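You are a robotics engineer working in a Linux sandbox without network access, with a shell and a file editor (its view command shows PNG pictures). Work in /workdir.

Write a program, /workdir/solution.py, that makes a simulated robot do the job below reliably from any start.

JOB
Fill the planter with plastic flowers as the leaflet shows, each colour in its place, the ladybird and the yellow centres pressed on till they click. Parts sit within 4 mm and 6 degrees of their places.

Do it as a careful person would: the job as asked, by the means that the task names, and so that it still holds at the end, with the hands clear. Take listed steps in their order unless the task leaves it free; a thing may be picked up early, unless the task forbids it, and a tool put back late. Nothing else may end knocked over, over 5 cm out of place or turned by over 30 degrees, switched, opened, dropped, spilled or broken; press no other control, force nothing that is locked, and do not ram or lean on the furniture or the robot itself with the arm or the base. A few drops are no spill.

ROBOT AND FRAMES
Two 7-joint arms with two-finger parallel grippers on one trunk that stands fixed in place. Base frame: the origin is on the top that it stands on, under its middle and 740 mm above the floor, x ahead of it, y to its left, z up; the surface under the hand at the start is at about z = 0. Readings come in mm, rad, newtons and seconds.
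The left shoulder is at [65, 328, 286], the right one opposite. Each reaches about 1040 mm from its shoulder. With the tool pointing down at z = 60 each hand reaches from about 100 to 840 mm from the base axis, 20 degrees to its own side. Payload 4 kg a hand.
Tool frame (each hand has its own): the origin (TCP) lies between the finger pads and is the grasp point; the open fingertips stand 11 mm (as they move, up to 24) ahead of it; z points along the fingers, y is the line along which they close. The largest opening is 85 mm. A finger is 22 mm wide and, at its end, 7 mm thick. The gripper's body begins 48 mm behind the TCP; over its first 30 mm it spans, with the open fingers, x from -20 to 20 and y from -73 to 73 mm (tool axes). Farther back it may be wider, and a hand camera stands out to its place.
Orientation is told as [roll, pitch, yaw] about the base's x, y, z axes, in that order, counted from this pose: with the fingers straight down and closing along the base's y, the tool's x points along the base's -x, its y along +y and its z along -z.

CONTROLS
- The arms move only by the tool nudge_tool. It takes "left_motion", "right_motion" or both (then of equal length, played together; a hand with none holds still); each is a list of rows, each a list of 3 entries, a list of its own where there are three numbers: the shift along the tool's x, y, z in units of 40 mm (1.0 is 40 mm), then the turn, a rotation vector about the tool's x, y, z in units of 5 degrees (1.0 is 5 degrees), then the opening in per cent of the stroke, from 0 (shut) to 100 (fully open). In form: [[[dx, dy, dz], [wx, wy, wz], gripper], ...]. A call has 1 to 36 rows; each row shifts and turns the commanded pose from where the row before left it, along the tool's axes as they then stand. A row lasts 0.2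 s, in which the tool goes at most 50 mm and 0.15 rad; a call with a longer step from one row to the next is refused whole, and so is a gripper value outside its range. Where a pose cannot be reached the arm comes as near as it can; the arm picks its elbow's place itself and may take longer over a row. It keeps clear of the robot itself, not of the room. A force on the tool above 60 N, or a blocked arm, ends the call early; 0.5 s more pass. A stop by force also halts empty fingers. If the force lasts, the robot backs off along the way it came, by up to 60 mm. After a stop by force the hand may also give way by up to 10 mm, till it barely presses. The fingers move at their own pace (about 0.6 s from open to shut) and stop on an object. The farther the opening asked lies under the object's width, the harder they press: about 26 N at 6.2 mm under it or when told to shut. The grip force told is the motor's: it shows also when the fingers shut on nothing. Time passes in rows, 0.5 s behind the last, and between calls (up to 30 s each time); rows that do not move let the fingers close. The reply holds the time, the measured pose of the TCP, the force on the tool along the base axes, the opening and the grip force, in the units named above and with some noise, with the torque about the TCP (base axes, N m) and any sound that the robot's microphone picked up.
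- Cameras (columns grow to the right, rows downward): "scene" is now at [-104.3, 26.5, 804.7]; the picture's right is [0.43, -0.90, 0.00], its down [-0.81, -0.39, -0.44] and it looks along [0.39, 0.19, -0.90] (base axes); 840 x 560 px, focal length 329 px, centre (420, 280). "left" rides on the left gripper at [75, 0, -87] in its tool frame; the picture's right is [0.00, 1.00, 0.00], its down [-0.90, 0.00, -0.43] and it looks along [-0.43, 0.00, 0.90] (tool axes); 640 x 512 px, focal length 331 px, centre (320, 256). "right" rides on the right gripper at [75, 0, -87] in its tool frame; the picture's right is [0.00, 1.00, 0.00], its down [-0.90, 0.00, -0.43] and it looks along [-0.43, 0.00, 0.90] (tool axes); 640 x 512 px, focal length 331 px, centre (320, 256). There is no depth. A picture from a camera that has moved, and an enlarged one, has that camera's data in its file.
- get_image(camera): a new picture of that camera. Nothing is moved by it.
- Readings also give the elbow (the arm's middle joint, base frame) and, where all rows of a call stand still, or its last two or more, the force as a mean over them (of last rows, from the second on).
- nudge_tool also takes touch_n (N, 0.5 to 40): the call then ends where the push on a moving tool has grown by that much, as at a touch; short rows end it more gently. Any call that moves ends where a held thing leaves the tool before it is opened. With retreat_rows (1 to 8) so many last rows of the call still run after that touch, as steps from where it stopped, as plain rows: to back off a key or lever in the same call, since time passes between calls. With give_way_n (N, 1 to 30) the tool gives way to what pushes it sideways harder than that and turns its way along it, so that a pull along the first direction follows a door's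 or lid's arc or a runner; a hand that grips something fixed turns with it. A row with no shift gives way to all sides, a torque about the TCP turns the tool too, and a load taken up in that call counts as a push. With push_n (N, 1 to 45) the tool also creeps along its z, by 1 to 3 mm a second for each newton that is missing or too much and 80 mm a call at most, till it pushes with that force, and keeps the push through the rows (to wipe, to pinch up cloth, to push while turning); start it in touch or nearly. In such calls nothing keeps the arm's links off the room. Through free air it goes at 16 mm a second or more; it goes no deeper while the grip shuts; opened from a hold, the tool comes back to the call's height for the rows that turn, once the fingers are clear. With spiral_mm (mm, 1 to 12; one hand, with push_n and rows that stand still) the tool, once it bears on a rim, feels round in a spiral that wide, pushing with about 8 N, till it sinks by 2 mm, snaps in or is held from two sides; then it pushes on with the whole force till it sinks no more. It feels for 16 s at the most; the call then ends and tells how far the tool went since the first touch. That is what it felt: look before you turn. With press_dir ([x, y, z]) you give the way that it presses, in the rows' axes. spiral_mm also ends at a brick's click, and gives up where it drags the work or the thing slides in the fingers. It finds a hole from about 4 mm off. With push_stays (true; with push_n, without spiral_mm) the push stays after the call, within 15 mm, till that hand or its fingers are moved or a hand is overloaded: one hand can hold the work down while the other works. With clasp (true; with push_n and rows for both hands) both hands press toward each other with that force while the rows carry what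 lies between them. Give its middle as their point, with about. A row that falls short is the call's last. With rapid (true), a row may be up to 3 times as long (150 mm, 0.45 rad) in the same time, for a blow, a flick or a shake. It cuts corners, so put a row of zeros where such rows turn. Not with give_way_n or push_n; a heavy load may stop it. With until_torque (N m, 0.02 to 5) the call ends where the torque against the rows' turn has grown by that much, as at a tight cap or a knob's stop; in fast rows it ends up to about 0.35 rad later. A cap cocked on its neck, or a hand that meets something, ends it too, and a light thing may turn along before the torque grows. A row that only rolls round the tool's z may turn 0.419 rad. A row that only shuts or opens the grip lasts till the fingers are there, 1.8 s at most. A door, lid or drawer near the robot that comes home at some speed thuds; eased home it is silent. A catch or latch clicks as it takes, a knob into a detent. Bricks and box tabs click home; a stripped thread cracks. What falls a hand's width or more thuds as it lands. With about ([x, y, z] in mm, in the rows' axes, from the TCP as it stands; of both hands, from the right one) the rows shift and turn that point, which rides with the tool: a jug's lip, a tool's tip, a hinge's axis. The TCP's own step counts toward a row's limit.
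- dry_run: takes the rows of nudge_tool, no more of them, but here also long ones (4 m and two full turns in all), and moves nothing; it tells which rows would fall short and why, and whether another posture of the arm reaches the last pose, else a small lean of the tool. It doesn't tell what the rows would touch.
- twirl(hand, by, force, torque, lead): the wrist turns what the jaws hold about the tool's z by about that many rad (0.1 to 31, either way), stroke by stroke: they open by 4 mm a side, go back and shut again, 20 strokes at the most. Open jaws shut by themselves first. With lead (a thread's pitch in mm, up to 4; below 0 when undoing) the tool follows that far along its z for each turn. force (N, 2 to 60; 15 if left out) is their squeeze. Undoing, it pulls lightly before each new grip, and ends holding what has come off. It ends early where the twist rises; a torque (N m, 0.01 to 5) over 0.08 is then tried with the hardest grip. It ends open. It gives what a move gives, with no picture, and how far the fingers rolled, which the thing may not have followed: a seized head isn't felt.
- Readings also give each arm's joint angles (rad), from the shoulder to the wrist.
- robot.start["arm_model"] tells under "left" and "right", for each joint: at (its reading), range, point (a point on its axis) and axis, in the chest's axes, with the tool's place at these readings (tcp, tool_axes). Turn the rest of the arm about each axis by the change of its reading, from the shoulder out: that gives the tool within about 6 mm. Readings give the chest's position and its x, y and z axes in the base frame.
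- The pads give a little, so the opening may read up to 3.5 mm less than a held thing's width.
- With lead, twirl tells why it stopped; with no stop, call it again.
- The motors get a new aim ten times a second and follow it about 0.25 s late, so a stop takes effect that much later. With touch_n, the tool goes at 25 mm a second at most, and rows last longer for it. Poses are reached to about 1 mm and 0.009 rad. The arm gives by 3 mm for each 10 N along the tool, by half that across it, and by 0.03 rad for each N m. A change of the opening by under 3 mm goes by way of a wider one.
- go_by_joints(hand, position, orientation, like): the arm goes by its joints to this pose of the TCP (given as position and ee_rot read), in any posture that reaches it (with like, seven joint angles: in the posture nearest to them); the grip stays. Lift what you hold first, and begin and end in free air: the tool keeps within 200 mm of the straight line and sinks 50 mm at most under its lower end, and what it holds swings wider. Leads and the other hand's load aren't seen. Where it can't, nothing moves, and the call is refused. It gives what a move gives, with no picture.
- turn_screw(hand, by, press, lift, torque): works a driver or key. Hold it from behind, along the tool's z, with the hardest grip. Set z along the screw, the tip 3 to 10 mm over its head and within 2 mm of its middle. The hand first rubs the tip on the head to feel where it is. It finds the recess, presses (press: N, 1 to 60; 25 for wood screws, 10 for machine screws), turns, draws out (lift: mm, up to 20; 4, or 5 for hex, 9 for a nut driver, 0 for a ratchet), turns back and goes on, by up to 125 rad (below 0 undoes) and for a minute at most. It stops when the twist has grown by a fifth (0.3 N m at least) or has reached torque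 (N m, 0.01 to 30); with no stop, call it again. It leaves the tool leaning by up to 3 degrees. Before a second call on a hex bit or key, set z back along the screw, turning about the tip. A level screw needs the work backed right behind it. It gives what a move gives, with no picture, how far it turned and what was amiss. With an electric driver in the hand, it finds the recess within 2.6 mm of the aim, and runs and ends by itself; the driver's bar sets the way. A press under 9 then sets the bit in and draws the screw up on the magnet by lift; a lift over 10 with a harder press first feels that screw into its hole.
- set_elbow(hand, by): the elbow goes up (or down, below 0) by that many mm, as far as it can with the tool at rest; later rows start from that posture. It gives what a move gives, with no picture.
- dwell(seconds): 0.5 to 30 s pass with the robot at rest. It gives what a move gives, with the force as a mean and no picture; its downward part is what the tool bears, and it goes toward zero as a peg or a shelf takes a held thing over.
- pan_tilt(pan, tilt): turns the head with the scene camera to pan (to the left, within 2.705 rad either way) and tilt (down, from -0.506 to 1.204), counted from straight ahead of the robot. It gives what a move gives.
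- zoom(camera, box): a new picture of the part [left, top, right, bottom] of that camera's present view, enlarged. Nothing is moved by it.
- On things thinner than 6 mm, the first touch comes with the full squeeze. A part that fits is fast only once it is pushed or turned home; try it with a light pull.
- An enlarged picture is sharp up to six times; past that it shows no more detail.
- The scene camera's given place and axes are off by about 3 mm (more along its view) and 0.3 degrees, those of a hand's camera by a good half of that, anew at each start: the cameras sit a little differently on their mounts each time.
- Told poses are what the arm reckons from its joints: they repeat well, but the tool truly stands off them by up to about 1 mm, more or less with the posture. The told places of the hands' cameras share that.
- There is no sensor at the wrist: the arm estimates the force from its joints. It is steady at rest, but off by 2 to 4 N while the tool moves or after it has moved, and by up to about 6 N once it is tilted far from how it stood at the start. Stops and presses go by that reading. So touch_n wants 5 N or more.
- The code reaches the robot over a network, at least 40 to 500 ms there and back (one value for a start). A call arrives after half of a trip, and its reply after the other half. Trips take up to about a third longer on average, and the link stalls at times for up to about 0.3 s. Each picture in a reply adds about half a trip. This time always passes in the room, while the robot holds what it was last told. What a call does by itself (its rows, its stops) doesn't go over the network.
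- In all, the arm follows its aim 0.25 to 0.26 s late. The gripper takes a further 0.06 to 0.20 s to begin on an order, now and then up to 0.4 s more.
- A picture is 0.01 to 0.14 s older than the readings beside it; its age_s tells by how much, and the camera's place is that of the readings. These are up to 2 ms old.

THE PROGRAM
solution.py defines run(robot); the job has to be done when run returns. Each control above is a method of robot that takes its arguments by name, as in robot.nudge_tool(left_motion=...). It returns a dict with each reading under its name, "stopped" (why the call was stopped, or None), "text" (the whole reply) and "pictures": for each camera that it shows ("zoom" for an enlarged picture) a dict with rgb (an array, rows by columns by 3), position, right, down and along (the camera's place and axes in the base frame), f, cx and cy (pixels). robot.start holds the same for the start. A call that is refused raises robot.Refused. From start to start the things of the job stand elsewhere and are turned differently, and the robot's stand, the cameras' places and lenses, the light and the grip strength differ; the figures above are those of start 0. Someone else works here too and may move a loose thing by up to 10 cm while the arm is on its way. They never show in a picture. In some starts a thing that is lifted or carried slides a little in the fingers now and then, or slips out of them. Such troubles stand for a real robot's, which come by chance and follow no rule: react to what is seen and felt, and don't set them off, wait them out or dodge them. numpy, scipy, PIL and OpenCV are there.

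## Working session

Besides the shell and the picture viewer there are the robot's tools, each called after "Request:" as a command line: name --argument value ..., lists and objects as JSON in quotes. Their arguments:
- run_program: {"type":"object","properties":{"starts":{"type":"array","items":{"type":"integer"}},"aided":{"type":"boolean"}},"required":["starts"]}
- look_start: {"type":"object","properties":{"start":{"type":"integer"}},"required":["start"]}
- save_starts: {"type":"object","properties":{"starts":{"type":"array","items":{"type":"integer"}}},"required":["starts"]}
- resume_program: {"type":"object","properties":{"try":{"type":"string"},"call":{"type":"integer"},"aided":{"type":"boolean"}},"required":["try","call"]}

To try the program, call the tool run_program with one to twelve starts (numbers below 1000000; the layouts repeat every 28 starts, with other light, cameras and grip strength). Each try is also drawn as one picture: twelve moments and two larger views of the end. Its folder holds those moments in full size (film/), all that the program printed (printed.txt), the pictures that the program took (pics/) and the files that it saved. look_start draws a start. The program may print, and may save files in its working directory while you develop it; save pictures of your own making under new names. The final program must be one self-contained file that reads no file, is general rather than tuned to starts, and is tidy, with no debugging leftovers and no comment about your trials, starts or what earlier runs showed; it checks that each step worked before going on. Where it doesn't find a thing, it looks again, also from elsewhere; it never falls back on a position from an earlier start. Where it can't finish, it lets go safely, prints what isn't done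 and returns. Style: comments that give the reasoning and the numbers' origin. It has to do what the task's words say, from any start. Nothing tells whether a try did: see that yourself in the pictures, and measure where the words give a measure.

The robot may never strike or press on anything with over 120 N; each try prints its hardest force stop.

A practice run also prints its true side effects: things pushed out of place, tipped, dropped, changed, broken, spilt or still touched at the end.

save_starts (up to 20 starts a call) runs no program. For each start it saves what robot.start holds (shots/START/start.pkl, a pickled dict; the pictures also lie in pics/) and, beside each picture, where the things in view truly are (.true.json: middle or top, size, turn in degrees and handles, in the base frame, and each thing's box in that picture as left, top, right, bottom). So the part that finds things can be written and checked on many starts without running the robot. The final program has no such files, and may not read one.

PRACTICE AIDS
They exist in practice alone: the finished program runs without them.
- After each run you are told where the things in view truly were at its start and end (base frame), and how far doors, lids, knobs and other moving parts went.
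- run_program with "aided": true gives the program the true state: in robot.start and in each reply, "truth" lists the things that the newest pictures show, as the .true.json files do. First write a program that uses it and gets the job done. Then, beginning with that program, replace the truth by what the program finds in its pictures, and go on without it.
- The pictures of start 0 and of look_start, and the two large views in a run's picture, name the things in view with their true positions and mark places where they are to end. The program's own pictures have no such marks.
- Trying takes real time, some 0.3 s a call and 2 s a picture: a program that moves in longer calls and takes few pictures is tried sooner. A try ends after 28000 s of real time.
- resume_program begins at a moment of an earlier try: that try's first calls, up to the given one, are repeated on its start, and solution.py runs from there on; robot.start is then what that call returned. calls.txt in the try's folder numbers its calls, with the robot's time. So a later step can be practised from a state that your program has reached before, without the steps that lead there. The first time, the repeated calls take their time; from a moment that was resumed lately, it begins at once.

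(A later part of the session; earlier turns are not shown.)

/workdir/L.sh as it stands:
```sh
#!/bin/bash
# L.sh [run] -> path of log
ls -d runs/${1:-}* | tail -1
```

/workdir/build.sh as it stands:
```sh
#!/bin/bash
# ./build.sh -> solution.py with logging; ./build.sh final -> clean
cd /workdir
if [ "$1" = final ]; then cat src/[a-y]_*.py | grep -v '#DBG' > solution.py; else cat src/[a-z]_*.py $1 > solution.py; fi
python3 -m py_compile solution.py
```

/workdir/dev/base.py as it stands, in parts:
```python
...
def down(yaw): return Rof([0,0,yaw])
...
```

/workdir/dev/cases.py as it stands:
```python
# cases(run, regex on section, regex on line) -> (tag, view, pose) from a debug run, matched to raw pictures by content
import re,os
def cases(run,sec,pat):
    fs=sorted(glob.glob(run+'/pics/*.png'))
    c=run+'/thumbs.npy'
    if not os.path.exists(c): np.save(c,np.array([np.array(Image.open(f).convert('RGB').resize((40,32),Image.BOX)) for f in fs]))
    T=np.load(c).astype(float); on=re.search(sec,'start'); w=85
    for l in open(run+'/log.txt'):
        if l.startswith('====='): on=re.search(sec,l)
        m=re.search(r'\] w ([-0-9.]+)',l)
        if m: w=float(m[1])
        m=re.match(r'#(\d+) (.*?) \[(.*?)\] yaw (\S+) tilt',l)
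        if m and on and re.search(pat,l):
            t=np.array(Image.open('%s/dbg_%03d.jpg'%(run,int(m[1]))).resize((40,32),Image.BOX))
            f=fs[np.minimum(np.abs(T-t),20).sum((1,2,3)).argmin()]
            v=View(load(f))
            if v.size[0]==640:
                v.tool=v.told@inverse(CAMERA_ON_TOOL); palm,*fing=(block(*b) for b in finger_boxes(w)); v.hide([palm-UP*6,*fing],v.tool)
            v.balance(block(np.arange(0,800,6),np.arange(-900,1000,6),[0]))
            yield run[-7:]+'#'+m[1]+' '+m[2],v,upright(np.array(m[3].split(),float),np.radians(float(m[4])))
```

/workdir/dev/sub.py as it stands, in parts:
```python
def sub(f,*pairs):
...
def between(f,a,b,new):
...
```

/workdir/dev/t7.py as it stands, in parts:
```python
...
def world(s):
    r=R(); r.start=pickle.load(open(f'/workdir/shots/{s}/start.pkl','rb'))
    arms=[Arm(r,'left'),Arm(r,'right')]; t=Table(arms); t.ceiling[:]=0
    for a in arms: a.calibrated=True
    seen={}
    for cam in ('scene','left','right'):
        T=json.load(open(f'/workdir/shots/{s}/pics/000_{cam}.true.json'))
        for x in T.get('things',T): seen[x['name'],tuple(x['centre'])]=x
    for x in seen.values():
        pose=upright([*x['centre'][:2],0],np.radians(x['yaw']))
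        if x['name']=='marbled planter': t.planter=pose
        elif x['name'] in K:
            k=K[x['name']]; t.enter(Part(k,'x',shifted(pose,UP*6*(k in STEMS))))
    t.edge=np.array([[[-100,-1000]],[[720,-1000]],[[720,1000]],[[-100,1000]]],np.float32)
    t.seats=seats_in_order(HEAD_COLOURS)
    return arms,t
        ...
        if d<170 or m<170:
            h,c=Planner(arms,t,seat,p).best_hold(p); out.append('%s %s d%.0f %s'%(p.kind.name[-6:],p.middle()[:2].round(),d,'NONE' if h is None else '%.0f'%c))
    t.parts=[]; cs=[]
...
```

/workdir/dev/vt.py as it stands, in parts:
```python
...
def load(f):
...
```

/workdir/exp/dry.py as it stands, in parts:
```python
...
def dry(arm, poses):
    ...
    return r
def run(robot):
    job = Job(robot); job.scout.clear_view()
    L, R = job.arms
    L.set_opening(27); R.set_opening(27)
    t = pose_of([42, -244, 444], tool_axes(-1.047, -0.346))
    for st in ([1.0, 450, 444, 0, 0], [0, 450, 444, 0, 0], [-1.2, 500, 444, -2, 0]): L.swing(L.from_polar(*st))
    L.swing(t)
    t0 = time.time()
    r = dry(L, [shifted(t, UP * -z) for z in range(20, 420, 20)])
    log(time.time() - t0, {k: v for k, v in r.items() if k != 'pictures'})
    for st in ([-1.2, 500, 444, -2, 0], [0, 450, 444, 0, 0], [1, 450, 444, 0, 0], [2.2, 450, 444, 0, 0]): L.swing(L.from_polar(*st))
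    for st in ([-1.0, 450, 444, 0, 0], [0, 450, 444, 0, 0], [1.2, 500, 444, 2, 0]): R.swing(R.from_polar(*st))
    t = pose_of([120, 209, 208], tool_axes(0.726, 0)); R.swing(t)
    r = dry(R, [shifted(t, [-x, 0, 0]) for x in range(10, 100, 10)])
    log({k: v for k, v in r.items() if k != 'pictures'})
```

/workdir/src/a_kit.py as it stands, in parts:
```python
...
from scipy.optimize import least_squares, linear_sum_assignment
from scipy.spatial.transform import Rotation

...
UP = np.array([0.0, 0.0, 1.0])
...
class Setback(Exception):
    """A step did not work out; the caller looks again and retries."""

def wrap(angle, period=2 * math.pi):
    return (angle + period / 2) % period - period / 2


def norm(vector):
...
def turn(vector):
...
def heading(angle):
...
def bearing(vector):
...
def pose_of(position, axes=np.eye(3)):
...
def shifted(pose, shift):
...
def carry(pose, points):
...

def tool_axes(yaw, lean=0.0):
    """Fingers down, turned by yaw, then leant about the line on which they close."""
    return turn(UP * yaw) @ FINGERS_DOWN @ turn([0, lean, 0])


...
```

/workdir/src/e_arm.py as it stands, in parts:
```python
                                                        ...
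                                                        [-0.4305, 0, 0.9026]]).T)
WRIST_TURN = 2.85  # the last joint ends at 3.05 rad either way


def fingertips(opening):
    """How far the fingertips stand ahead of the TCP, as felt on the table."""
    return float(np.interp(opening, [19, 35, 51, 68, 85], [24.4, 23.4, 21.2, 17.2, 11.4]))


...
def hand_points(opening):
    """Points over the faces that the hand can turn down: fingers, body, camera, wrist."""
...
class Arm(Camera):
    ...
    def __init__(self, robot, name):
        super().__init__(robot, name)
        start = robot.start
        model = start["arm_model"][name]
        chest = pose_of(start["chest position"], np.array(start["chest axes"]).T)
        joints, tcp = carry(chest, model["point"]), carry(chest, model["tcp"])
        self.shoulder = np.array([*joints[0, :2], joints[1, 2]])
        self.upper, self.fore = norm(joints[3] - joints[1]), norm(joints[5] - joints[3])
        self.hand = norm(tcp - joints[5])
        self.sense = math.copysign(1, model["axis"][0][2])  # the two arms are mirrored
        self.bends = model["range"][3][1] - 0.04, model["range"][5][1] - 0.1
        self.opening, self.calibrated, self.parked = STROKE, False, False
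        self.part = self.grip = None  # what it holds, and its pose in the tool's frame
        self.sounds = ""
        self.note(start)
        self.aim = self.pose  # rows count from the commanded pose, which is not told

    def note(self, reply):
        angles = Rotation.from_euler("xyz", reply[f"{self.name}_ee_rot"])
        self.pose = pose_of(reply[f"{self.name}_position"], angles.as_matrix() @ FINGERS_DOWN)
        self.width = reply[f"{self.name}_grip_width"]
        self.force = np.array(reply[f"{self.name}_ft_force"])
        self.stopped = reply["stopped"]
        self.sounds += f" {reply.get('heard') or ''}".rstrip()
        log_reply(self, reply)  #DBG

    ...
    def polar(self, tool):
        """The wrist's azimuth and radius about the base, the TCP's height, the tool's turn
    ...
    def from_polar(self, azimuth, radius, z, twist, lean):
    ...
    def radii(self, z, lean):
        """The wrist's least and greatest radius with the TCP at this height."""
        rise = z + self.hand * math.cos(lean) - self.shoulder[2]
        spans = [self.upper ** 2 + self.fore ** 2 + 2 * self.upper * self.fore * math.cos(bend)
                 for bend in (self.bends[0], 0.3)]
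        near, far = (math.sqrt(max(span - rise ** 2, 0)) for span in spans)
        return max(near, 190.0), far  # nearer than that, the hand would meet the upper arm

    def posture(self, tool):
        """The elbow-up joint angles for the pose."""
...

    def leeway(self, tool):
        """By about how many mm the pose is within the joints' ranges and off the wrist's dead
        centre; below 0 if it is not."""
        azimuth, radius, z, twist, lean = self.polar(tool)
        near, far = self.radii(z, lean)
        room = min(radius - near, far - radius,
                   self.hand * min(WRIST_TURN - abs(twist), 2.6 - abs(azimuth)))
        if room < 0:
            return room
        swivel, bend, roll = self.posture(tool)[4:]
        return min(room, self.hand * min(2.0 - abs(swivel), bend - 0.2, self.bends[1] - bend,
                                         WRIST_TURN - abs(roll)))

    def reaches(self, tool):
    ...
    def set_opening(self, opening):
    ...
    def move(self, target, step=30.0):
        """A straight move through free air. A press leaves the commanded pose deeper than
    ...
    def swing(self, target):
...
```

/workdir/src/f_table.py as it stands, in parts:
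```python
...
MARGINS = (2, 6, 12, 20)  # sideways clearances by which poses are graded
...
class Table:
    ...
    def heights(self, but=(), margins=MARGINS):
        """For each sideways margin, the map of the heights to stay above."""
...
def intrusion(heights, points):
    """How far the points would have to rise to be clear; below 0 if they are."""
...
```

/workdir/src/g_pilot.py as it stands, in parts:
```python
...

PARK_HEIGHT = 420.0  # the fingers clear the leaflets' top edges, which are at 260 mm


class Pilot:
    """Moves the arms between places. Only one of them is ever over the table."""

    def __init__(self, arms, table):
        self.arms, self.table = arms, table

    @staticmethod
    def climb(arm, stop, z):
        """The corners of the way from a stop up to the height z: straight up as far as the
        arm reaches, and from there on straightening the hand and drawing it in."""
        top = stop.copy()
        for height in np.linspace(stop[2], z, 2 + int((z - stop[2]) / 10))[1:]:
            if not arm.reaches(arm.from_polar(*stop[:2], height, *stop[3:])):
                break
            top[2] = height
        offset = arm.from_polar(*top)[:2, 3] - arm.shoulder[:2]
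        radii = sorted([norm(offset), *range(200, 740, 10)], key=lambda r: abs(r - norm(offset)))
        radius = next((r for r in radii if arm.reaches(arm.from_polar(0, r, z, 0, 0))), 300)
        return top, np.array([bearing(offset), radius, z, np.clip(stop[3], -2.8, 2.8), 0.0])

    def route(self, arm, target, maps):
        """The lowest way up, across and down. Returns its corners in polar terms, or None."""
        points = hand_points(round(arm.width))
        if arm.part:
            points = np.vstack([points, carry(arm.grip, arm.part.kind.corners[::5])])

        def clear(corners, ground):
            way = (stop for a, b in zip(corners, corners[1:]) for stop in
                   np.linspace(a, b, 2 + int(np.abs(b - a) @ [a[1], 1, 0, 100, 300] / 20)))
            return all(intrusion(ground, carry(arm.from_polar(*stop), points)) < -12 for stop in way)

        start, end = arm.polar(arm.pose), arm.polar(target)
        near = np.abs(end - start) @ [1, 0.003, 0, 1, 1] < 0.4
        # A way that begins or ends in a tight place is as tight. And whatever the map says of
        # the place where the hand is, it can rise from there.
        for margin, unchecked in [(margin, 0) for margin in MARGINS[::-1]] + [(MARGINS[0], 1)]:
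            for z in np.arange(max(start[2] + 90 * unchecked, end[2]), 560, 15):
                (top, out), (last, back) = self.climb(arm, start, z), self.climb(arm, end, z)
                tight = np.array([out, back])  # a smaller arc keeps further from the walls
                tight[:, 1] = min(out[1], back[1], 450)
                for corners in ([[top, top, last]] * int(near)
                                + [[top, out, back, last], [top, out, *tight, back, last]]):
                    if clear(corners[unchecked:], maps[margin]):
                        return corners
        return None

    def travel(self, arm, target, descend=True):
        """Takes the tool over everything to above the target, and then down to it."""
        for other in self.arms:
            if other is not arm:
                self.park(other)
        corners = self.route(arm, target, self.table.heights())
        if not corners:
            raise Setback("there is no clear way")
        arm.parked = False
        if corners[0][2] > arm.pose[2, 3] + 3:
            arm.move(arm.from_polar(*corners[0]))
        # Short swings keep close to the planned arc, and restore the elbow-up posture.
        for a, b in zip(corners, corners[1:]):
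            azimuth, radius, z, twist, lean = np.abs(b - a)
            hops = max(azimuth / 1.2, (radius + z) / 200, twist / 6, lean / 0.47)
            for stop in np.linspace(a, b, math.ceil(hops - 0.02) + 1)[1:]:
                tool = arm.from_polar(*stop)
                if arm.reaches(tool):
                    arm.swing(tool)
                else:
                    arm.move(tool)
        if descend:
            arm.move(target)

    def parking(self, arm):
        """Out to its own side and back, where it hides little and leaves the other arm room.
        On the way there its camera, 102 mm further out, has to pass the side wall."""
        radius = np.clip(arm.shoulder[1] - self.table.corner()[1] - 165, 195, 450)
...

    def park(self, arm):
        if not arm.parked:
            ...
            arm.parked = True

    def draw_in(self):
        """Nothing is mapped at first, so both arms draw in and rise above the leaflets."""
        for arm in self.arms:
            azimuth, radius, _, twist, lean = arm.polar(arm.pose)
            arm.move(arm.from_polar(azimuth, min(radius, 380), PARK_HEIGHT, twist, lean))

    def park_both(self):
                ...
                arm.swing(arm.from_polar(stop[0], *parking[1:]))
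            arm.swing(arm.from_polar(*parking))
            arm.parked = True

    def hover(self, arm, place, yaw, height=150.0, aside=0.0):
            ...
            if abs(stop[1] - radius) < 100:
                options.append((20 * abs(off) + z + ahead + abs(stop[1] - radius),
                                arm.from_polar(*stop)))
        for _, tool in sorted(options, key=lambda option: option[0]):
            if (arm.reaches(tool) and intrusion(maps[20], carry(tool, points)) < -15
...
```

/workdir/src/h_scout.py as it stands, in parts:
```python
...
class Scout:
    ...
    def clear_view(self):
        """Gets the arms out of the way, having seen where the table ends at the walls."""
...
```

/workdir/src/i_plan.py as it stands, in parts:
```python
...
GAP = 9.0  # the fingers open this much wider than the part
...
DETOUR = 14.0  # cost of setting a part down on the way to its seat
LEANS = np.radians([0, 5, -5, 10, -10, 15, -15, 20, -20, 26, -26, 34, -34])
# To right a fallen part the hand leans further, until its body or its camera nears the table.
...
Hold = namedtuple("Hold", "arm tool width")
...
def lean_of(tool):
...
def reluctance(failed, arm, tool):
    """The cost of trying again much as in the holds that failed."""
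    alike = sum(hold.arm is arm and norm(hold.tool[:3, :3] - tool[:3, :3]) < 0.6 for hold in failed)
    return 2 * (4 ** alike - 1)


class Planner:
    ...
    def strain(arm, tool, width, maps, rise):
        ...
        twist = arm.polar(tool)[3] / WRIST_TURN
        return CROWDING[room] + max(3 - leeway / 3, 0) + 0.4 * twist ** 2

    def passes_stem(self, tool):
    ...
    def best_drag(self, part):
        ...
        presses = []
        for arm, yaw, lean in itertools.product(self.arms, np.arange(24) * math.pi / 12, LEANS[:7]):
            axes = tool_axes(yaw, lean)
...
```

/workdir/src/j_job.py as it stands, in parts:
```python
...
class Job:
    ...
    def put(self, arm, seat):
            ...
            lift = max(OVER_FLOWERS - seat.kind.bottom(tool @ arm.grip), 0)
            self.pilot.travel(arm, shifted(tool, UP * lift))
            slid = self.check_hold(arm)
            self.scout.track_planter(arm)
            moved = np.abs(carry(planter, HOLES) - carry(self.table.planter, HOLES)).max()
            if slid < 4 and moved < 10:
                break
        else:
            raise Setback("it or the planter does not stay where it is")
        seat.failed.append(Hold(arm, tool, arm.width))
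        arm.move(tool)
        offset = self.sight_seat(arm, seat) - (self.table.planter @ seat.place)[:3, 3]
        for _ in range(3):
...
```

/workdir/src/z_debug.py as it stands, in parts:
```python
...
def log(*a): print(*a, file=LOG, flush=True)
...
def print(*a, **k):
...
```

```bash
cd /workdir && grep -v '^  \. ' $(./L.sh)/log.txt | cut -c1-1800
```

```text
corner [  740. -1100.] [[ -120. -1100.]] [[740. 492.]]
0.37896013259887695 {'stopped': None, 'text': 'left hand would fall short: row 6, 7, 8, 9, 10, 11, 12, 13, 14, 15, 16, 17, 18, 19, 20 (row 6: the arm would meet the other arm; short by 14.0 mm and 0.0 rad; another posture of the arm reaches the last pose)', 'left hand would fall short': 'row 6, 7, 8, 9, 10, 11, 12, 13, 14, 15, 16, 17, 18, 19, 20 (row 6: the arm would meet the other arm; short by 14.0 mm and 0.0 rad; another posture of the arm reaches the last pose)', 'truth': [{'name': 'marbled planter', 'centre': [213.0, -39.0, 24.0], 'size': [310.0, 74.0, 47.0], 'yaw': -143.0, 'tilt': 0, 'foot_top_z': [0.0, 47.0]}, {'name': 'tall stem', 'centre': [485.0, -336.0, 78.0], 'size': [12.0, 12.0, 144.0], 'yaw': -90.0, 'tilt': 0, 'foot_top_z': [6.0, 151.0]}, {'name': 'flower head', 'centre': [380.0, 395.0, 6.0], 'size': [49.0, 48.0, 12.0], 'yaw': 87.0, 'tilt': 0, 'foot_top_z': [0.0, 12.0]}, {'name': 'leaf collar', 'centre': [274.0, 314.0, 7.0], 'size': [62.0, 20.0, 14.0], 'yaw': -95.0, 'tilt': 0, 'foot_top_z': [0.0, 14.0]}, {'name': 'short stem', 'centre': [485.0, -428.0, 58.0], 'size': [12.0, 12.0, 104.0], 'yaw': -90.0, 'tilt': 0, 'foot_top_z': [6.0, 111.0]}, {'name': 'flower head', 'centre': [447.0, -67.0, 6.0], 'size': [49.0, 48.0, 12.0], 'yaw': 74.0, 'tilt': 0, 'foot_top_z': [0.0, 12.0]}, {'name': 'tall stem', 'centre': [485.0, -382.0, 78.0], 'size': [12.0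, 12.0, 144.0], 'yaw': -90.0, 'tilt': 0, 'foot_top_z': [6.0, 151.0]}, {'name': 'flower head', 'centre': [496.0, 361.0, 6.0], 'size': [49.0, 48.0, 12.0], 'yaw': -95.0, 'tilt': 0, 'foot_top_z': [0.0, 12.0]}, {'name': 'short stem', 'centre': [485.0, -290.0, 58.0], 'size': [12.0, 12.0, 104.0], 'yaw': -90.0, 'tilt': 0, 'foot_top_z': [6.0, 111.0]}, {'name': 'tall stem', 'centre': [485.0, -474.0, 78.0], 'size': [12.0, 12.0, 144
{'stopped': None, 'text': 'right hand would fall short: row 4, 5, 6, 7, 8, 9 (row 4: the arm would meet the other arm; short by 10.0 mm and 0.0 rad; another posture of the arm reaches the last pose)', 'right hand would fall short': 'row 4, 5, 6, 7, 8, 9 (row 4: the arm would meet the other arm; short by 10.0 mm and 0.0 rad; another posture of the arm reaches the last pose)', 'truth': [{'name': 'marbled planter', 'centre': [213.0, -39.0, 24.0], 'size': [310.0, 74.0, 47.0], 'yaw': -143.0, 'tilt': 0, 'foot_top_z': [0.0, 47.0]}, {'name': 'tall stem', 'centre': [485.0, -336.0, 78.0], 'size': [12.0, 12.0, 144.0], 'yaw': -90.0, 'tilt': 0, 'foot_top_z': [6.0, 151.0]}, {'name': 'flower head', 'centre': [380.0, 395.0, 6.0], 'size': [49.0, 48.0, 12.0], 'yaw': 87.0, 'tilt': 0, 'foot_top_z': [0.0, 12.0]}, {'name': 'leaf collar', 'centre': [274.0, 314.0, 7.0], 'size': [62.0, 20.0, 14.0], 'yaw': -95.0, 'tilt': 0, 'foot_top_z': [0.0, 14.0]}, {'name': 'short stem', 'centre': [485.0, -428.0, 58.0], 'size': [12.0, 12.0, 104.0], 'yaw': -90.0, 'tilt': 0, 'foot_top_z': [6.0, 111.0]}, {'name': 'flower head', 'centre': [447.0, -67.0, 6.0], 'size': [49.0, 48.0, 12.0], 'yaw': 74.0, 'tilt': 0, 'foot_top_z': [0.0, 12.0]}, {'name': 'tall stem', 'centre': [485.0, -382.0, 78.0], 'size': [12.0, 12.0, 144.0], 'yaw': -90.0, 'tilt': 0, 'foot_top_z': [6.0, 151.0]}, {'name': 'flower head',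 'centre': [496.0, 361.0, 6.0], 'size': [49.0, 48.0, 12.0], 'yaw': -95.0, 'tilt': 0, 'foot_top_z': [0.0, 12.0]}, {'name': 'short stem', 'centre': [485.0, -290.0, 58.0], 'size': [12.0, 12.0, 104.0], 'yaw': -90.0, 'tilt': 0, 'foot_top_z': [6.0, 111.0]}, {'name': 'tall stem', 'centre': [485.0, -474.0, 78.0], 'size': [12.0, 12.0, 144.0], 'yaw': -90.0, 'tilt': 0, 'foot_top_z': [6.0, 151.0]}, {'name': 'flower head', 'centre': [
```

```bash
cd /workdir && python3 - <<'EOF'
s=open('exp/dry.py').read(); s=s[:s.index('def run(robot)')]
s+='''
import re
def probe(arm, a, b, n=30):
    poses = [pose_of([*a[:2, 3], arm.aim[2, 3]], arm.aim[:3, :3])]
    tw0, tw1 = arm.polar(poses[0])[3], arm.polar(a)[3]
    for k in (1, 2): poses.append(pose_of(poses[0][:3, 3], turn(UP * (tw1 - tw0) * k / 2) @ arm.aim[:3, :3]))
    poses += [pose_of(a[:3, 3] + (b - a[:3, 3]) * k / n, a[:3, :3]) for k in range(n + 1)]
    txt = dry(arm, poses)['text']
    m = re.search(r'\\(row (\\d+): ([^;]*); short by ([\\d.]+) mm and ([\\d.]+)', txt)
    if not m: return None, txt[:60]
    return (int(m[1]) - 4, poses[int(m[1]) - 1], float(m[3])), m[2]
def run(robot):
    job = Job(robot); job.scout.clear_view()
    L, R = job.arms; data = []
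    L.set_opening(27); R.set_opening(27)
    log(L.shoulder, R.shoulder, L.hand, L.upper, L.fore, R.pose)
    for st in ([1.0, 450, 444, 0, 0], [0, 450, 444, 0, 0], [-0.9, 450, 350, 0, 0]): L.swing(L.from_polar(*st))
    for opening in (27, 85):
      L.set_opening(opening)
      for b, z, tw, lean in itertools.product((100, 45), (25, 110, 200, 300, 420), (0, 90, -90, 150), (0, 20, -20)) if opening == 27 else itertools.product((100,), (25, 200), (0, 90), (0,)):
        d = heading(math.radians(b)); p = R.shoulder * [1, 1, 0] + UP * z
        yaw = bearing(p + 130 * d - L.shoulder) + math.pi + math.radians(tw)
        res, why = probe(L, pose_of(p + 290 * d, tool_axes(yaw, math.radians(lean))), p + 50 * d)
        log('other', opening, b, z, tw, lean, res and (res[0], round(norm((res[1][:3, 3] - p)[:2]) + res[2])), why)
        data.append(('other', opening, b, z, tw, lean, res, why))
    L.set_opening(27)
    for z, tw, lean in itertools.product((25, 110, 200), (0, 90, 150), (0, 15, -15, 30, -30)):
        d = heading(-0.9); p = L.shoulder * [1, 1, 0] + UP * z
        res, why = probe(L, pose_of(p + 350 * d, tool_axes(-0.9 + math.pi + math.radians(tw), math.radians(lean))), p + 50 * d)
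        log('own', z, tw, lean, res and (res[0], round(norm((res[1][:3, 3] - p)[:2]) + res[2])), why)
        data.append(('own', 27, 0, z, tw, lean, res, why))
    pickle.dump((data, L.shoulder, R.shoulder, R.pose), open('dry.pkl', 'wb'))
'''
open('exp/dry.py','w').write(s)
EOF
./build.sh exp/dry.py
```

```text
(no output)
```

Request:
run_program --starts '[4]' --aided true

```text
start 4: the program ran to its end; ended at 65 s after 185 calls; force stops 0; side effects: none; picture: runs/024_start4/film.png
truly, at the start (base frame, mm): marbled planter middle [213.0, -39.0, 24.0], turned -143.0 degrees; tall stem middle [485.0, -336.0, 78.0], turned -90.0 degrees; flower head middle [380.0, 395.0, 6.0], turned 87.0 degrees; leaf collar middle [274.0, 314.0, 7.0], turned -95.0 degrees; short stem middle [485.0, -428.0, 58.0], turned -90.0 degrees; flower head middle [447.0, -67.0, 6.0], turned 74.0 degrees; tall stem middle [485.0, -382.0, 78.0], turned -90.0 degrees; flower head middle [496.0, 361.0, 6.0], turned -95.0 degrees; leaf collar middle [134.0, 248.0, 7.0], turned 55.0 degrees; short stem middle [485.0, -290.0, 58.0], turned -90.0 degrees; flower head middle [219.0, 209.0, 6.0], turned 114.0 degrees; tall stem middle [485.0, -474.0, 78.0], turned -90.0 degrees; flower head middle [436.0, 195.0, 6.0], turned 53.0 degrees; leaf collar middle [501.0, 278.0, 7.0], turned 64.0 degrees; flower centre middle [148.0, -255.0, 7.0], turned 176.0 degrees; flower centre middle [44.0, -248.0, 7.0], turned -70.0 degrees
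truly, at the end (base frame, mm): marbled planter middle [213.0, -39.0, 24.0], turned -143.0 degrees; tall stem middle [485.0, -336.0, 78.0], turned -90.0 degrees; flower head middle [380.0, 395.0, 6.0], turned 87.0 degrees; leaf collar middle [274.0, 314.0, 7.0], turned -95.0 degrees; short stem middle [485.0, -428.0, 58.0], turned -90.0 degrees; flower head middle [447.0, -67.0, 6.0], turned 74.0 degrees; tall stem middle [485.0, -382.0, 78.0], turned -90.0 degrees; flower head middle [496.0, 361.0, 6.0], turned -95.0 degrees; short stem middle [485.0, -290.0, 58.0], turned -90.0 degrees; tall stem middle [485.0, -474.0, 78.0], turned -90.0 degrees; flower head middle [436.0, 195.0, 6.0], turned 53.0 degrees; leaf collar middle [501.0, 278.0, 7.0], turned 64.0 degrees; flower centre middle [148.0, -255.0, 7.0], turned 176.0 degrees; flower centre middle [44.0, -248.0, 7.0], turned -70.0 degrees; flower centre middle [124.0, -207.0, 7.0], turned -92.0 degrees; flower centre middle [252.0, -357.0, 7.0], turned 128.0 degrees
```

```bash
cd /workdir && R=$(./L.sh); grep -v '^  \. \|^other\|^own' $R/log.txt | cut -c1-200; python3 - <<EOF
import pickle,numpy as np,collections
data,Ls,Rs,Rp=pickle.load(open('$R/dry.pkl','rb'))
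print(collections.Counter(d[-1] for d in data))
code={}
rows=collections.OrderedDict()
for k,o,b,z,tw,lean,res,why in data:
    c=code.setdefault(why,'abcdefgh'[len(code)])
    base=Rs if k=='other' else Ls
    rows.setdefault((k,o,b,z),[]).append('%4s%s'%('-' if res is None else int(np.linalg.norm((res[1][:3,3]-base)[:2])+res[2]),c))
print(code)
for k,v in rows.items(): print(k,' '.join(v))
EOF
```

```text
corner [  740. -1100.] [[ -120. -1100.]] [[740. 492.]]
[ 59.77 330.12 285.9 ] [  60.03 -329.88  285.9 ] 309.50059773780606 420.78875065629023 314.406815019171 [[  -0.59   -0.81   -0.   -204.7 ]
 [  -0.81    0.59    0.   -693.5 ]
 [  -0.      0.     -1.    419.8 ]
 [   0.      0.      0.      1.  ]]
Counter({"the arm would meet the robot's body": 67, 'the arm would meet the other arm': 47, 'joint 4 at its end (1 is at the shoulder)': 29, 'joint 6 at its end (1 is at the shoulder)': 19, 'every row is in reach': 4, 'joint 4, 7 at its end (1 is at the shoulder)': 3})
{"the arm would meet the robot's body": 'a', 'the arm would meet the other arm': 'b', 'joint 6 at its end (1 is at the shoulder)': 'c', 'every row is in reach': 'd', 'joint 4 at its end (1 is at the shoulder)': 'e', 'joint 4, 7 at its end (1 is at the shoulder)': 'f'}
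('other', 27, 100, 25)  381a  492a  381a  428a  467a  408a  542a  290a  569a  547a  548a  548a
('other', 27, 100, 110)  298a  433a  296a  343a  398a  328a  458a  290a  490a  463a  463a  463a
('other', 27, 100, 200)  163b  366a  197b  135b  345a  134b  368a  290a  409a  371a  373a  368a
('other', 27, 100, 300)  127b  303a  179b  114b  303a  106b  114b  290a  326a   88b  129b   95b
('other', 27, 100, 420)   83c    -d  282c   82c  240a   79c   82c  290a  327a   82c  254c    -d
('other', 27, 45, 25)  126a   98a  140b  103b  161b   82a  137a  101a  161a  110a  198b   81a
('other', 27, 45, 110)  127b   95b  127a  103a  138b   82a  134b   98b  158b  111a  157b   80a
('other', 27, 45, 200)  105b   92b  129b   98b  124b   82b  122b   89b  154b  109b  145b   79b
('other', 27, 45, 300)   79b   81b  198c   83b   95b   81b   83b   81b  118b   67b  157c   76b
('other', 27, 45, 420)  122c    -d  314c  122c  107c  106c  122c  106c  107c  122c  305c    -d
('other', 85, 100, 25)  379a  454a
('other', 85, 100, 200)  163b  141b
('own', 27, 0, 25)  237e  318e  158e  416e   87e  238e  228e  223e  187f  183e  238e  168e  300e   97e  358e
('own', 27, 0, 110)  197e  288e  127e  373e   78a  197e  187e  187e  155f  157e  197e  130f  268e   83a  339e
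('own', 27, 0, 200)  107a  180e   85a  307e   78a  118a  114a  118a  109a  113a  119a  113a  177e   88a  260e
```

```bash
cd /workdir && cat > dev/t20.py <<'EOF'
exec(open('/workdir/dev/t7.py').read().split("if __name__")[0])
data,Ls,Rs,Rp=pickle.load(open('runs/024_start4/dry.pkl','rb'))
arms,t=world(4); L,Rr=arms
q=Rr.posture(Rp); az=-2.2
elbow=Rs+Rr.upper*(math.sin(q[1])*heading(az)+math.cos(q[1])*UP)
ax=heading(az+math.pi/2)
poses=[]
for k,o,b,z,tw,lean,res,why in data:
    if k=='other' and res and res[0]>2 and 'meet' in why:
        poses.append(((b,z,tw,lean,why[-4:]),shifted(res[1],heading(math.radians(b))*res[2])))
poses+= [('run',pose_of([42.2,-244.4,341],tool_axes(-1.047,-.347))),('run',pose_of([87,-209.4,208],tool_axes(-0.733,0))),('run',pose_of([-17.4,-210.5,227],tool_axes(-2.78,-.454)))]
for half in (35,45,55):
  pts=np.vstack([np.linspace(Rs-half*ax,Rs+half*ax,7),np.linspace(Rs,elbow,15),np.linspace(Rs*[1,1,0],Rs,12)])
  H=np.array([[0,0,10,30],[0,0,-50,55],[75,0,-100,25]]+[[0,0,z,55] for z in range(-90,-330,-40)],float)
  out=[]
  for name,p in poses:
    d=np.linalg.norm(carry(p,H[:,:3])[:,None]-pts,axis=2).min(axis=1)-H[:,3]
    out.append((round(d.min()),int(d.argmin()),name))
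  print(half,np.std([o[0] for o in out]).round(1),sorted(out,key=lambda o:-o[0])[:9],sorted(o[0] for o in out),out[-3:])
EOF
python3 dev/t20.py
```

```text
35 23.2 [(220, 0, (100, 420, 90, 20, 'body')), (72, 5, (45, 110, 0, 0, ' arm')), (71, 7, (45, 25, 0, 0, 'body')), (69, 2, (100, 300, 0, -20, ' arm')), (63, 2, (45, 25, -90, 0, 'body')), (63, 2, (45, 300, -90, -20, ' arm')), (63, 3, (100, 200, 90, 0, ' arm')), (62, 3, (100, 200, 90, -20, ' arm')), (60, 2, (45, 110, -90, 0, ' arm'))] [30, 32, 33, 35, 35, 36, 36, 38, 39, 41, 42, 42, 42, 42, 42, 42, 42, 42, 42, 43, 43, 43, 44, 45, 45, 45, 46, 47, 47, 48, 48, 48, 49, 49, 49, 49, 49, 49, 51, 51, 52, 52, 53, 54, 54, 55, 55, 56, 56, 56, 57, 58, 58, 59, 60, 60, 62, 63, 63, 63, 69, 71, 72, 220] [(48, 0, 'run'), (60, 3, 'run'), (56, 1, 'run')]
45 22.9 [(215, 0, (100, 420, 90, 20, 'body')), (72, 5, (45, 110, 0, 0, ' arm')), (71, 7, (45, 25, 0, 0, 'body')), (69, 2, (100, 300, 0, -20, ' arm')), (63, 2, (45, 25, -90, 0, 'body')), (63, 2, (45, 300, -90, -20, ' arm')), (60, 2, (45, 110, -90, 0, ' arm')), (59, 3, (100, 200, 90, -20, ' arm')), (59, 3, 'run')] [28, 29, 30, 33, 34, 34, 35, 35, 35, 36, 36, 37, 40, 42, 42, 42, 42, 42, 42, 42, 43, 43, 43, 44, 45, 45, 45, 45, 46, 47, 47, 48, 48, 48, 49, 49, 49, 49, 49, 49, 51, 51, 51, 52, 53, 53, 54, 54, 54, 54, 55, 56, 56, 56, 58, 59, 59, 60, 63, 63, 69, 71, 72, 215] [(45, 0, 'run'), (59, 3, 'run'), (49, 1, 'run')]
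55 22.6 [(210, 0, (100, 420, 90, 20, 'body')), (72, 5, (45, 110, 0, 0, ' arm')), (71, 7, (45, 25, 0, 0, 'body')), (67, 2, (100, 300, 0, -20, ' arm')), (63, 2, (45, 25, -90, 0, 'body')), (63, 2, (45, 300, -90, -20, ' arm')), (60, 2, (45, 110, -90, 0, ' arm')), (59, 3, 'run'), (57, 3, (100, 200, 90, -20, ' arm'))] [24, 25, 30, 31, 32, 32, 33, 33, 34, 35, 35, 36, 36, 42, 42, 42, 42, 42, 42, 42, 42, 43, 43, 43, 44, 44, 44, 45, 45, 45, 46, 46, 47, 47, 47, 48, 48, 49, 49, 49, 49, 49, 51, 51, 51, 51, 52, 53, 53, 54, 54, 55, 56, 56, 56, 57, 59, 60, 63, 63, 67, 71, 72, 210] [(44, 0, 'run'), (59, 3, 'run'), (42, 1, 'run')]
```

```bash
cd /workdir && cat > /tmp/e2.py <<'EOF'
exec(open('/workdir/dev/sub.py').read())
sub('src/e_arm.py',
('''WRIST_TURN = 2.85  # the last joint ends at 3.05 rad either way
''','''WRIST_TURN = 2.85  # the last joint ends at 3.05 rad either way
# Balls that enclose the hand (x, y, z, radius). By dry_run, the robot lets them come no nearer
# than 30 to 72 mm to the middle of the other arm's links.
HAND_BALLS = np.array([[0, 0, 10, 30], [75, 0, -100, 25]]
                      + [[0, 0, z, 55] for z in range(-50, -330, -40)], float)
ARM_GAP = 72.0
'''),
('''        self.sounds = ""
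        self.note(start)
''','''        self.neighbour = None  # points along the other arm, when that is parked
        self.balked = []  # poses that it set out for and did not get to
        self.sounds = ""
        self.note(start)
'''),
('''        self.force = np.array(reply[f"{self.name}_ft_force"])
''','''        self.elbow = np.array(reply[f"{self.name}_elbow"])
'''),
('''        return max(near, 190.0), far  # nearer than that, the hand would meet the upper arm
''','''        return max(near, 140.0), far  # at 120 mm the hand meets the arm's own base
'''),
('''    def leeway(self, tool):
        """By about how many mm the pose is within the joints' ranges and off the wrist's dead
        centre; below 0 if it is not."""
''','''    def spine(self):
        """Points along its base, across its shoulder joint and up its upper arm."""
        across = 45 * heading(self.polar(self.pose)[0] + math.pi / 2)
        ends = self.shoulder * [1, 1, 0], self.shoulder + across, self.shoulder - across, self.elbow
        return np.vstack([np.linspace(self.shoulder, end, 12) for end in ends])

    def berth(self, tool):
        """How much further than it must the hand is from the other arm."""
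        if self.neighbour is None:
            return np.inf
        gaps = cdist(carry(tool, HAND_BALLS[:, :3]), self.neighbour) - HAND_BALLS[:, 3:]
        return gaps.min() - ARM_GAP

    def dread(self, tool):
        """The cost of heading again for where it did not get to."""
        return misgiving(sum(norm((pose - tool)[:3, 3]) < 70 and turned_alike(pose, tool)
                             for pose in self.balked))

    def leeway(self, tool):
        """By about how many mm the pose is within the joints' ranges, off the wrist's dead
        centre and clear of the other arm; below 0 if it is not."""
'''),
('''        return min(room, self.hand * min(2.0 - abs(swivel), bend - 0.2, self.bends[1] - bend,
                                         WRIST_TURN - abs(roll)))
''','''        spare = min(2.0 - abs(swivel), bend - 0.2, self.bends[1] - bend, WRIST_TURN - abs(roll))
        return min(room, self.hand * spare, self.berth(tool))
'''))
sub('src/a_kit.py',
('''from scipy.spatial.transform''','''from scipy.spatial.distance import cdist
from scipy.spatial.transform'''),
('''def tool_axes(''','''def turned_alike(a, b):
    """Whether two poses are turned by less than 25 degrees against each other."""
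    return norm(a[:3, :3] - b[:3, :3]) < 0.6


def tool_axes('''),
('''def wrap(''','''def misgiving(failures):
    """The cost of trying again what has failed so often."""
    return 2 * (4 ** failures - 1)


def wrap('''))
sub('src/i_plan.py',
('''    alike = sum(hold.arm is arm and norm(hold.tool[:3, :3] - tool[:3, :3]) < 0.6 for hold in failed)
    return 2 * (4 ** alike - 1)
''','''    same_arm = [hold.tool for hold in failed if hold.arm is arm]
    return len(same_arm) ** 2 + misgiving(sum(turned_alike(pose, tool) for pose in same_arm))
'''),
('''26, -26, 34, -34])''','''26, -26, 34, -34, 40, -40])'''),
('''max(3 - leeway / 3, 0) + 0.4 * twist ** 2
''','''max(3 - leeway / 3, 0) + 0.4 * twist ** 2 + arm.dread(tool)
'''),
('''np.arange(24) * math.pi / 12, LEANS[:7]):''','''np.arange(24) * math.pi / 12, LEANS):'''))
between('src/g_pilot.py','    @staticmethod\n    def climb','    def parking','''    @staticmethod
    def way_out(arm, tool):
        """How far the hand can rise from a pose as it is turned: straight up or, where the other
        arm is in the way, backing out along its fingers. Returns the shift."""
        for step in (10 * UP, 10 * tool[:3, 2] / tool[2, 2]):
            shift = np.zeros(3)
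            while tool[2, 3] + shift[2] < CEILING and arm.reaches(shifted(tool, shift + step)):
                shift += step
            if arm.berth(shifted(tool, shift + step)) >= 0:
                break
        return shift

    @staticmethod
    def climb(arm, tool, way_out, z):
        """The corners of the way from a pose up to the height z. At the end of the way out, the
        hand straightens and draws in."""
        tool = shifted(tool, way_out * min((z - tool[2, 3]) / max(way_out[2], 1), 1))
        top, offset = arm.polar(tool), tool[:2, 3] - arm.shoulder[:2]
        radii = sorted([norm(offset), *range(200, 740, 10)], key=lambda r: abs(r - norm(offset)))
        stops = [np.array([bearing(offset), r, z, np.clip(top[3], -2.8, 2.8), 0.0]) for r in radii]
        return top, next((stop for stop in stops if arm.reaches(arm.from_polar(*stop))), stops[0])

    def route(self, arm, target, maps):
        """The lowest way up, across and down. Returns its corners in polar terms, or None."""
        points = hand_points(round(arm.width))
        if arm.part:
            points = np.vstack([points, carry(arm.grip, arm.part.kind.corners[::5])])

        def clear(corners, ground):
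            way = (arm.from_polar(*stop) for a, b in zip(corners, corners[1:]) for stop in
                   np.linspace(a, b, 2 + int(np.abs(b - a) @ [a[1], 1, 0, 100, 300] / 20)))
            return all(intrusion(ground, carry(tool, points)) < -12 and arm.berth(tool) > -5
                       for tool in way)

        ends = [(tool, self.way_out(arm, tool)) for tool in (arm.pose, target)]
        near = np.abs(arm.polar(target) - arm.polar(arm.pose)) @ [1, 0.003, 0, 1, 1] < 0.4

        @functools.lru_cache(maxsize=None)
        def ways(z):
            (top, out), (last, back) = (self.climb(arm, *end, z) for end in ends)
            tight = np.array([out, back])  # a smaller arc keeps further from the walls
            tight[:, 1] = np.clip(min(out[1], back[1]) - 50, 200, 450)
            return ([[top, top, last]] * int(near)
                    + [[top, out, back, last], [top, out, *tight, back, last]])

        # A way that begins or ends in a tight place is as tight. And whatever the map says of
        # the place where the hand is, it can rise from there.
        for margin, unchecked in [(margin, 0) for margin in MARGINS[::-1]] + [(MARGINS[0], 1)]:
            for z in np.arange(max(arm.pose[2, 3] + 90 * unchecked, target[2, 3]), CEILING, 15):
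                for corners in ways(z):
                    if clear(corners[unchecked:], maps[margin]):
                        return corners
        return None

    def travel(self, arm, target, descend=True):
        """Takes the tool over everything to above the target, and then down to it."""
        for other in self.arms:
            if other is not arm:
                self.park(other)
        try:
            self.follow(arm, self.route(arm, target, self.table.heights()))
            if descend:
                arm.move(target)
        except Setback:
            if not (arm.part and arm.stopped):  # a slip is no fault of the way
                arm.balked.append(target)
            raise

    @staticmethod
    def follow(arm, corners):
        if not corners:
            raise Setback("there is no clear way")
        arm.parked = False
        if corners[0][2] > arm.pose[2, 3] + 3:
            arm.move(arm.from_polar(*corners[0]))
        # Short swings keep close to the planned arc, and restore the elbow-up posture.
        for a, b in zip(corners, corners[1:]):
            azimuth, radius, z, twist, lean = np.abs(b - a)
            hops = max(azimuth / 1.2, (radius + z) / 200, twist / 6, lean / 0.47)
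            for stop in np.linspace(a, b, math.ceil(hops - 0.02) + 1)[1:]:
                tool = arm.from_polar(*stop)
                if arm.reaches(tool):
                    arm.swing(tool)
                else:
                    arm.move(tool)

''')
sub('src/g_pilot.py',
('''which are at 260 mm
''','''which are at 260 mm
CEILING = 560.0  # with the fingers down, the arms hardly reach higher
'''),
('''        for arm in self.arms:
            stop, parking =''','''        for arm, other in itertools.permutations(self.arms):
            stop, parking ='''),
('''            arm.swing(arm.from_polar(*parking))
            arm.parked = True
''','''            arm.swing(arm.from_polar(*parking))
            arm.parked, other.neighbour = True, arm.spine()
'''),
('''                options.append((20 * abs(off) + z + ahead + abs(stop[1] - radius),
                                arm.from_polar(*stop)))
''','''                tool = arm.from_polar(*stop)
                cost = 20 * abs(off) + z + ahead + abs(stop[1] - radius) + 10 * arm.dread(tool)
                options.append((cost, tool))
'''))
sub('src/j_job.py',
('''            self.pilot.travel(arm, shifted(tool, UP * lift))
            slid''','''            seat.failed.append(Hold(arm, tool, arm.width))
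            self.pilot.travel(arm, shifted(tool, UP * lift))
            slid'''),
('''            if slid < 4 and moved < 10:
                break
        else:
            raise Setback("it or the planter does not stay where it is")
        seat.failed.append(Hold(arm, tool, arm.width))
''','''            if slid < 4 and moved < 10:
                break
            seat.failed.pop()
        else:
            raise Setback("it or the planter does not stay where it is")
'''))
sub('dev/t7.py',
('''    for a in arms: a.calibrated=True
''','''    for a,o in itertools.permutations(arms):
        a.calibrated=True; az=math.copysign(2.2,a.shoulder[1]); a.pose=a.aim=a.from_polar(az,450,420,0,0); q=a.posture(a.pose)
        a.elbow=a.shoulder+a.upper*(math.sin(q[1])*heading(az)+math.cos(q[1])*UP); o.neighbour=a.spine(); a.parked=True
'''),
(''''NONE' if h is None else '%.0f'%c))''',''''NONE' if h is None else '%.0f%s%.0f%s'%(c,h.arm.name[0],np.degrees(lean_of(h.tool)),routed(h,t,arms))))'''),
('''if __name__''','''def routed(h,t,arms):
    h.arm.width=h.width+GAP
    return '' if Pilot(arms,t).route(h.arm,shifted(h.tool,UP*30),t.heights()) else ' NOROUTE'
if __name__'''))
EOF
python3 /tmp/e2.py && grep -n '\.force' src/*.py; ./build.sh && time python3 dev/t7.py
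```

```text
0 centre [ 94. -72.] d260 1l0 | seats 0 0 0 0 0 0 5 5 5 1 1 2 1 0 0 0 0 0 0
1 collar [188. 388.] d141 7r15 NOROUTE | seats 0 0 0 0 0 0 5 5 5 2 1 2 1 0 0 0 0 0 0
2 head [141.  21.] d319 1l0; head [175. 265.] d132 3r5; collar [227. 357.] d170 8l15 | seats 0 0 0 0 0 0 5 5 5 1 1 1 1 0 0 0 0 0 0
3  | seats 0 0 0 0 0 0 5 5 5 1 1 1 1 0 0 0 0 0 0
4 collar [134. 248.] d111 NONE; centre [ 148. -255.] d116 7l20; centre [  44. -248.] d83 16r40 NOROUTE | seats 0 0 0 0 0 0 5 5 5 2 1 2 1 0 0 0 0 0 0
5 collar [219. 352.] d161 8r20 | seats 0 0 0 0 0 0 5 5 5 2 1 2 1 0 0 0 0 0 0
6 head [174. 422.] d147 8l26 | seats 0 0 0 0 0 0 5 5 5 2 1 1 1 0 0 0 0 0 0
7 head [222. 288.] d167 1r0; head [197. 384.] d147 5r15 | seats 0 0 0 0 0 0 5 5 5 2 1 1 1 0 0 0 0 0 0
8 head [194. 337.] d134 5r10; head [144. 200.] d155 1r0 | seats 0 0 0 0 0 0 5 5 5 1 1 2 1 0 0 0 0 0 0
9 centre [ 141. -236.] d124 4l10 | seats 0 0 0 0 0 0 5 5 5 2 1 2 1 0 0 0 0 0 0
10  | seats 0 1 0 5 0 0 inf 5 5 3 2 2 1 4 3 0 0 0 0
11  | seats 0 0 0 0 0 0 5 5 5 2 1 2 1 0 0 0 0 0 0
12 head [171. 338.] d111 8r20 | seats 0 0 0 0 0 0 5 5 5 1 1 1 1 0 0 0 0 0 0
13 head [189. 370.] d135 6r15; collar [ 80. 164.] d167 7r15 NOROUTE | seats 0 0 0 0 0 0 5 5 5 2 1 1 1 0 0 0 0 0 0
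14 collar [165. 329.] d105 11l34 | seats 0 0 0 0 0 0 5 5 5 1 1 1 1 0 0 0 0 0 0
15 head [176. 290.] d123 5r10 | seats 0 0 0 0 0 0 5 5 5 2 1 1 1 0 0 0 0 0 0
16 head [159. 224.] d145 1r0 | seats 0 0 0 0 0 0 5 5 5 1 1 1 1 0 0 0 0 0 0
17 centre [174. 342.] d115 10l34 | seats 0 0 2 0 0 3 5 8 11 1 1 3 2 0 0 0 0 2 1
18  | seats 0 0 0 0 0 0 5 5 5 2 1 2 1 0 0 0 0 0 0
19  | seats 0 0 0 0 0 0 5 5 5 1 1 1 1 0 0 0 0 0 0
20 collar [224. 342.] d165 8l20; head [146. -86.] d259 1l0 | seats 0 0 0 0 0 0 5 5 5 2 1 1 1 0 0 0 0 0 0
21 centre [141.   1.] d339 1r0 | seats 0 0 0 0 0 0 5 5 5 2 1 2 1 0 0 0 0 0 0
22 collar [136. 184.] d165 7r15; centre [164.  -6.] d340 1l0 | seats 0 0 0 0 0 0 5 5 5 2 1 1 1 0 0 0 0 0 0
23  | seats 1 1 0 0 0 0 5 5 5 2 1 1 1 0 0 0 0 0 0
24 head [144. 231.] d130 3r5 | seats 0 0 0 0 0 0 5 5 5 1 1 2 1 0 0 0 0 0 0
25 head [156. 209.] d154 2r5; centre [  76. -230.] d101 10r34 | seats 0 0 0 0 0 0 5 5 5 1 1 2 1 0 0 0 0 0 0
26 head [153. 249.] d124 5r10 | seats 0 0 0 0 0 0 5 5 5 2 1 1 1 0 0 0 0 0 0
27 head [167. 257.] d129 3r5; collar [183. 336.] d123 7r15; centre [113.  16.] d318 2r0; centre [152. -63.] d283 1l0 | seats 0 0 0 0 0 0 5 5 5 2 1 2 1 0 0 0 0 0 0
real	2m9.067s
user	1m57.589s
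sys	0m2.374s
```

```bash
cd /workdir && python3 - <<'EOF'
exec(open('dev/t20.py').read().split('for half')[0])
poses=[p for p in poses if p[0]=='run' or p[0][1]<420]
def model(v,p):
    r0,r1,r2,r3,r4,r5,h1,h2,rs,ru,cx,cz,py=v
    H=np.array([[0,0,10,r0],[0,0,-20,(r0+r1)/2],[0,py,-55,r1],[0,-py,-55,r1],[0,0,-100,r2],[cx,0,cz,r4]]+[[0,0,z,r3] for z in range(-140,-330,-30)]+[[50,0,z,r5] for z in (-150,-180,-210)],float)
    P=carry(p,H[:,:3])
    d=np.array([cdist(P,np.linspace(Rs*[1,1,0],Rs,30)).min(1)-48,cdist(P,np.linspace(Rs-h1*ax,Rs+h2*ax,15)).min(1)-rs,cdist(P,np.linspace(Rs,elbow,30)).min(1)-ru])-H[:,3]
    return d.min(),np.unravel_index(d.argmin(),d.shape)
v0=np.array([30,35,55,52,25,30,35,35,50,48,75,-100,25.])
r=least_squares(lambda v:np.r_[[model(v,p)[0] for _,p in poses],0.1*(v-v0)],v0,loss='soft_l1',f_scale=3)
print(r.x.round(1)); res=[(round(model(r.x,p)[0]),tuple(map(int,model(r.x,p)[1])),n) for n,p in poses]
print(sorted(x[0] for x in res)); print([x for x in res if abs(x[0])>5 or x[2]=='run']); print(Counter(x[1] for x in res), ax)
EOF
```

```text
[  30.8   31.6   59.3   46.4   35.7   35.7   22.    29.7   45.8   48.
   75.1 -123.1   49.5]
[-12, -11, -10, -9, -8, -8, -8, -7, -6, -5, -5, -4, -4, -4, -3, -3, -3, -3, -2, -2, -2, -2, -1, -1, -1, -1, -1, 0, 0, 0, 0, 1, 1, 1, 1, 1, 1, 1, 1, 1, 1, 1, 1, 2, 2, 2, 2, 2, 3, 4, 4, 4, 4, 5, 5, 6, 7, 8, 9, 12, 12, 13, 19]
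[(-10, (1, 5), (100, 200, 0, -20, ' arm')), (8, (2, 5), (100, 300, 0, -20, ' arm')), (-9, (2, 2), (100, 300, 90, -20, ' arm')), (19, (2, 4), (100, 300, 150, 20, ' arm')), (12, (0, 2), (45, 25, 0, 0, 'body')), (12, (1, 12), (45, 25, 150, 20, ' arm')), (13, (0, 2), (45, 110, 0, 0, ' arm')), (-7, (0, 5), (45, 110, -90, 20, ' arm')), (-8, (0, 2), (45, 200, 0, 0, ' arm')), (-8, (2, 4), (45, 200, 90, 0, ' arm')), (-8, (2, 4), (45, 200, 90, 20, ' arm')), (-11, (2, 2), (45, 300, 0, 0, ' arm')), (9, (2, 5), (45, 300, -90, -20, ' arm')), (-12, (2, 0), (45, 300, 150, 0, ' arm')), (-6, (2, 0), (45, 300, 150, -20, ' arm')), (6, (1, 2), (100, 200, 90, 0, ' arm')), (7, (1, 0), 'run'), (-2, (1, 3), 'run'), (-5, (1, 2), 'run')]
Counter({(0, 5): 6, (1, 5): 5, (1, 2): 5, (2, 5): 5, (2, 4): 5, (0, 0): 5, (2, 0): 5, (2, 2): 4, (0, 2): 4, (0, 4): 4, (1, 0): 3, (1, 11): 3, (1, 8): 2, (1, 4): 2, (2, 3): 1, (1, 12): 1, (1, 15): 1, (1, 9): 1, (1, 3): 1}) [ 0.8084964  -0.58850112  0.        ]
```

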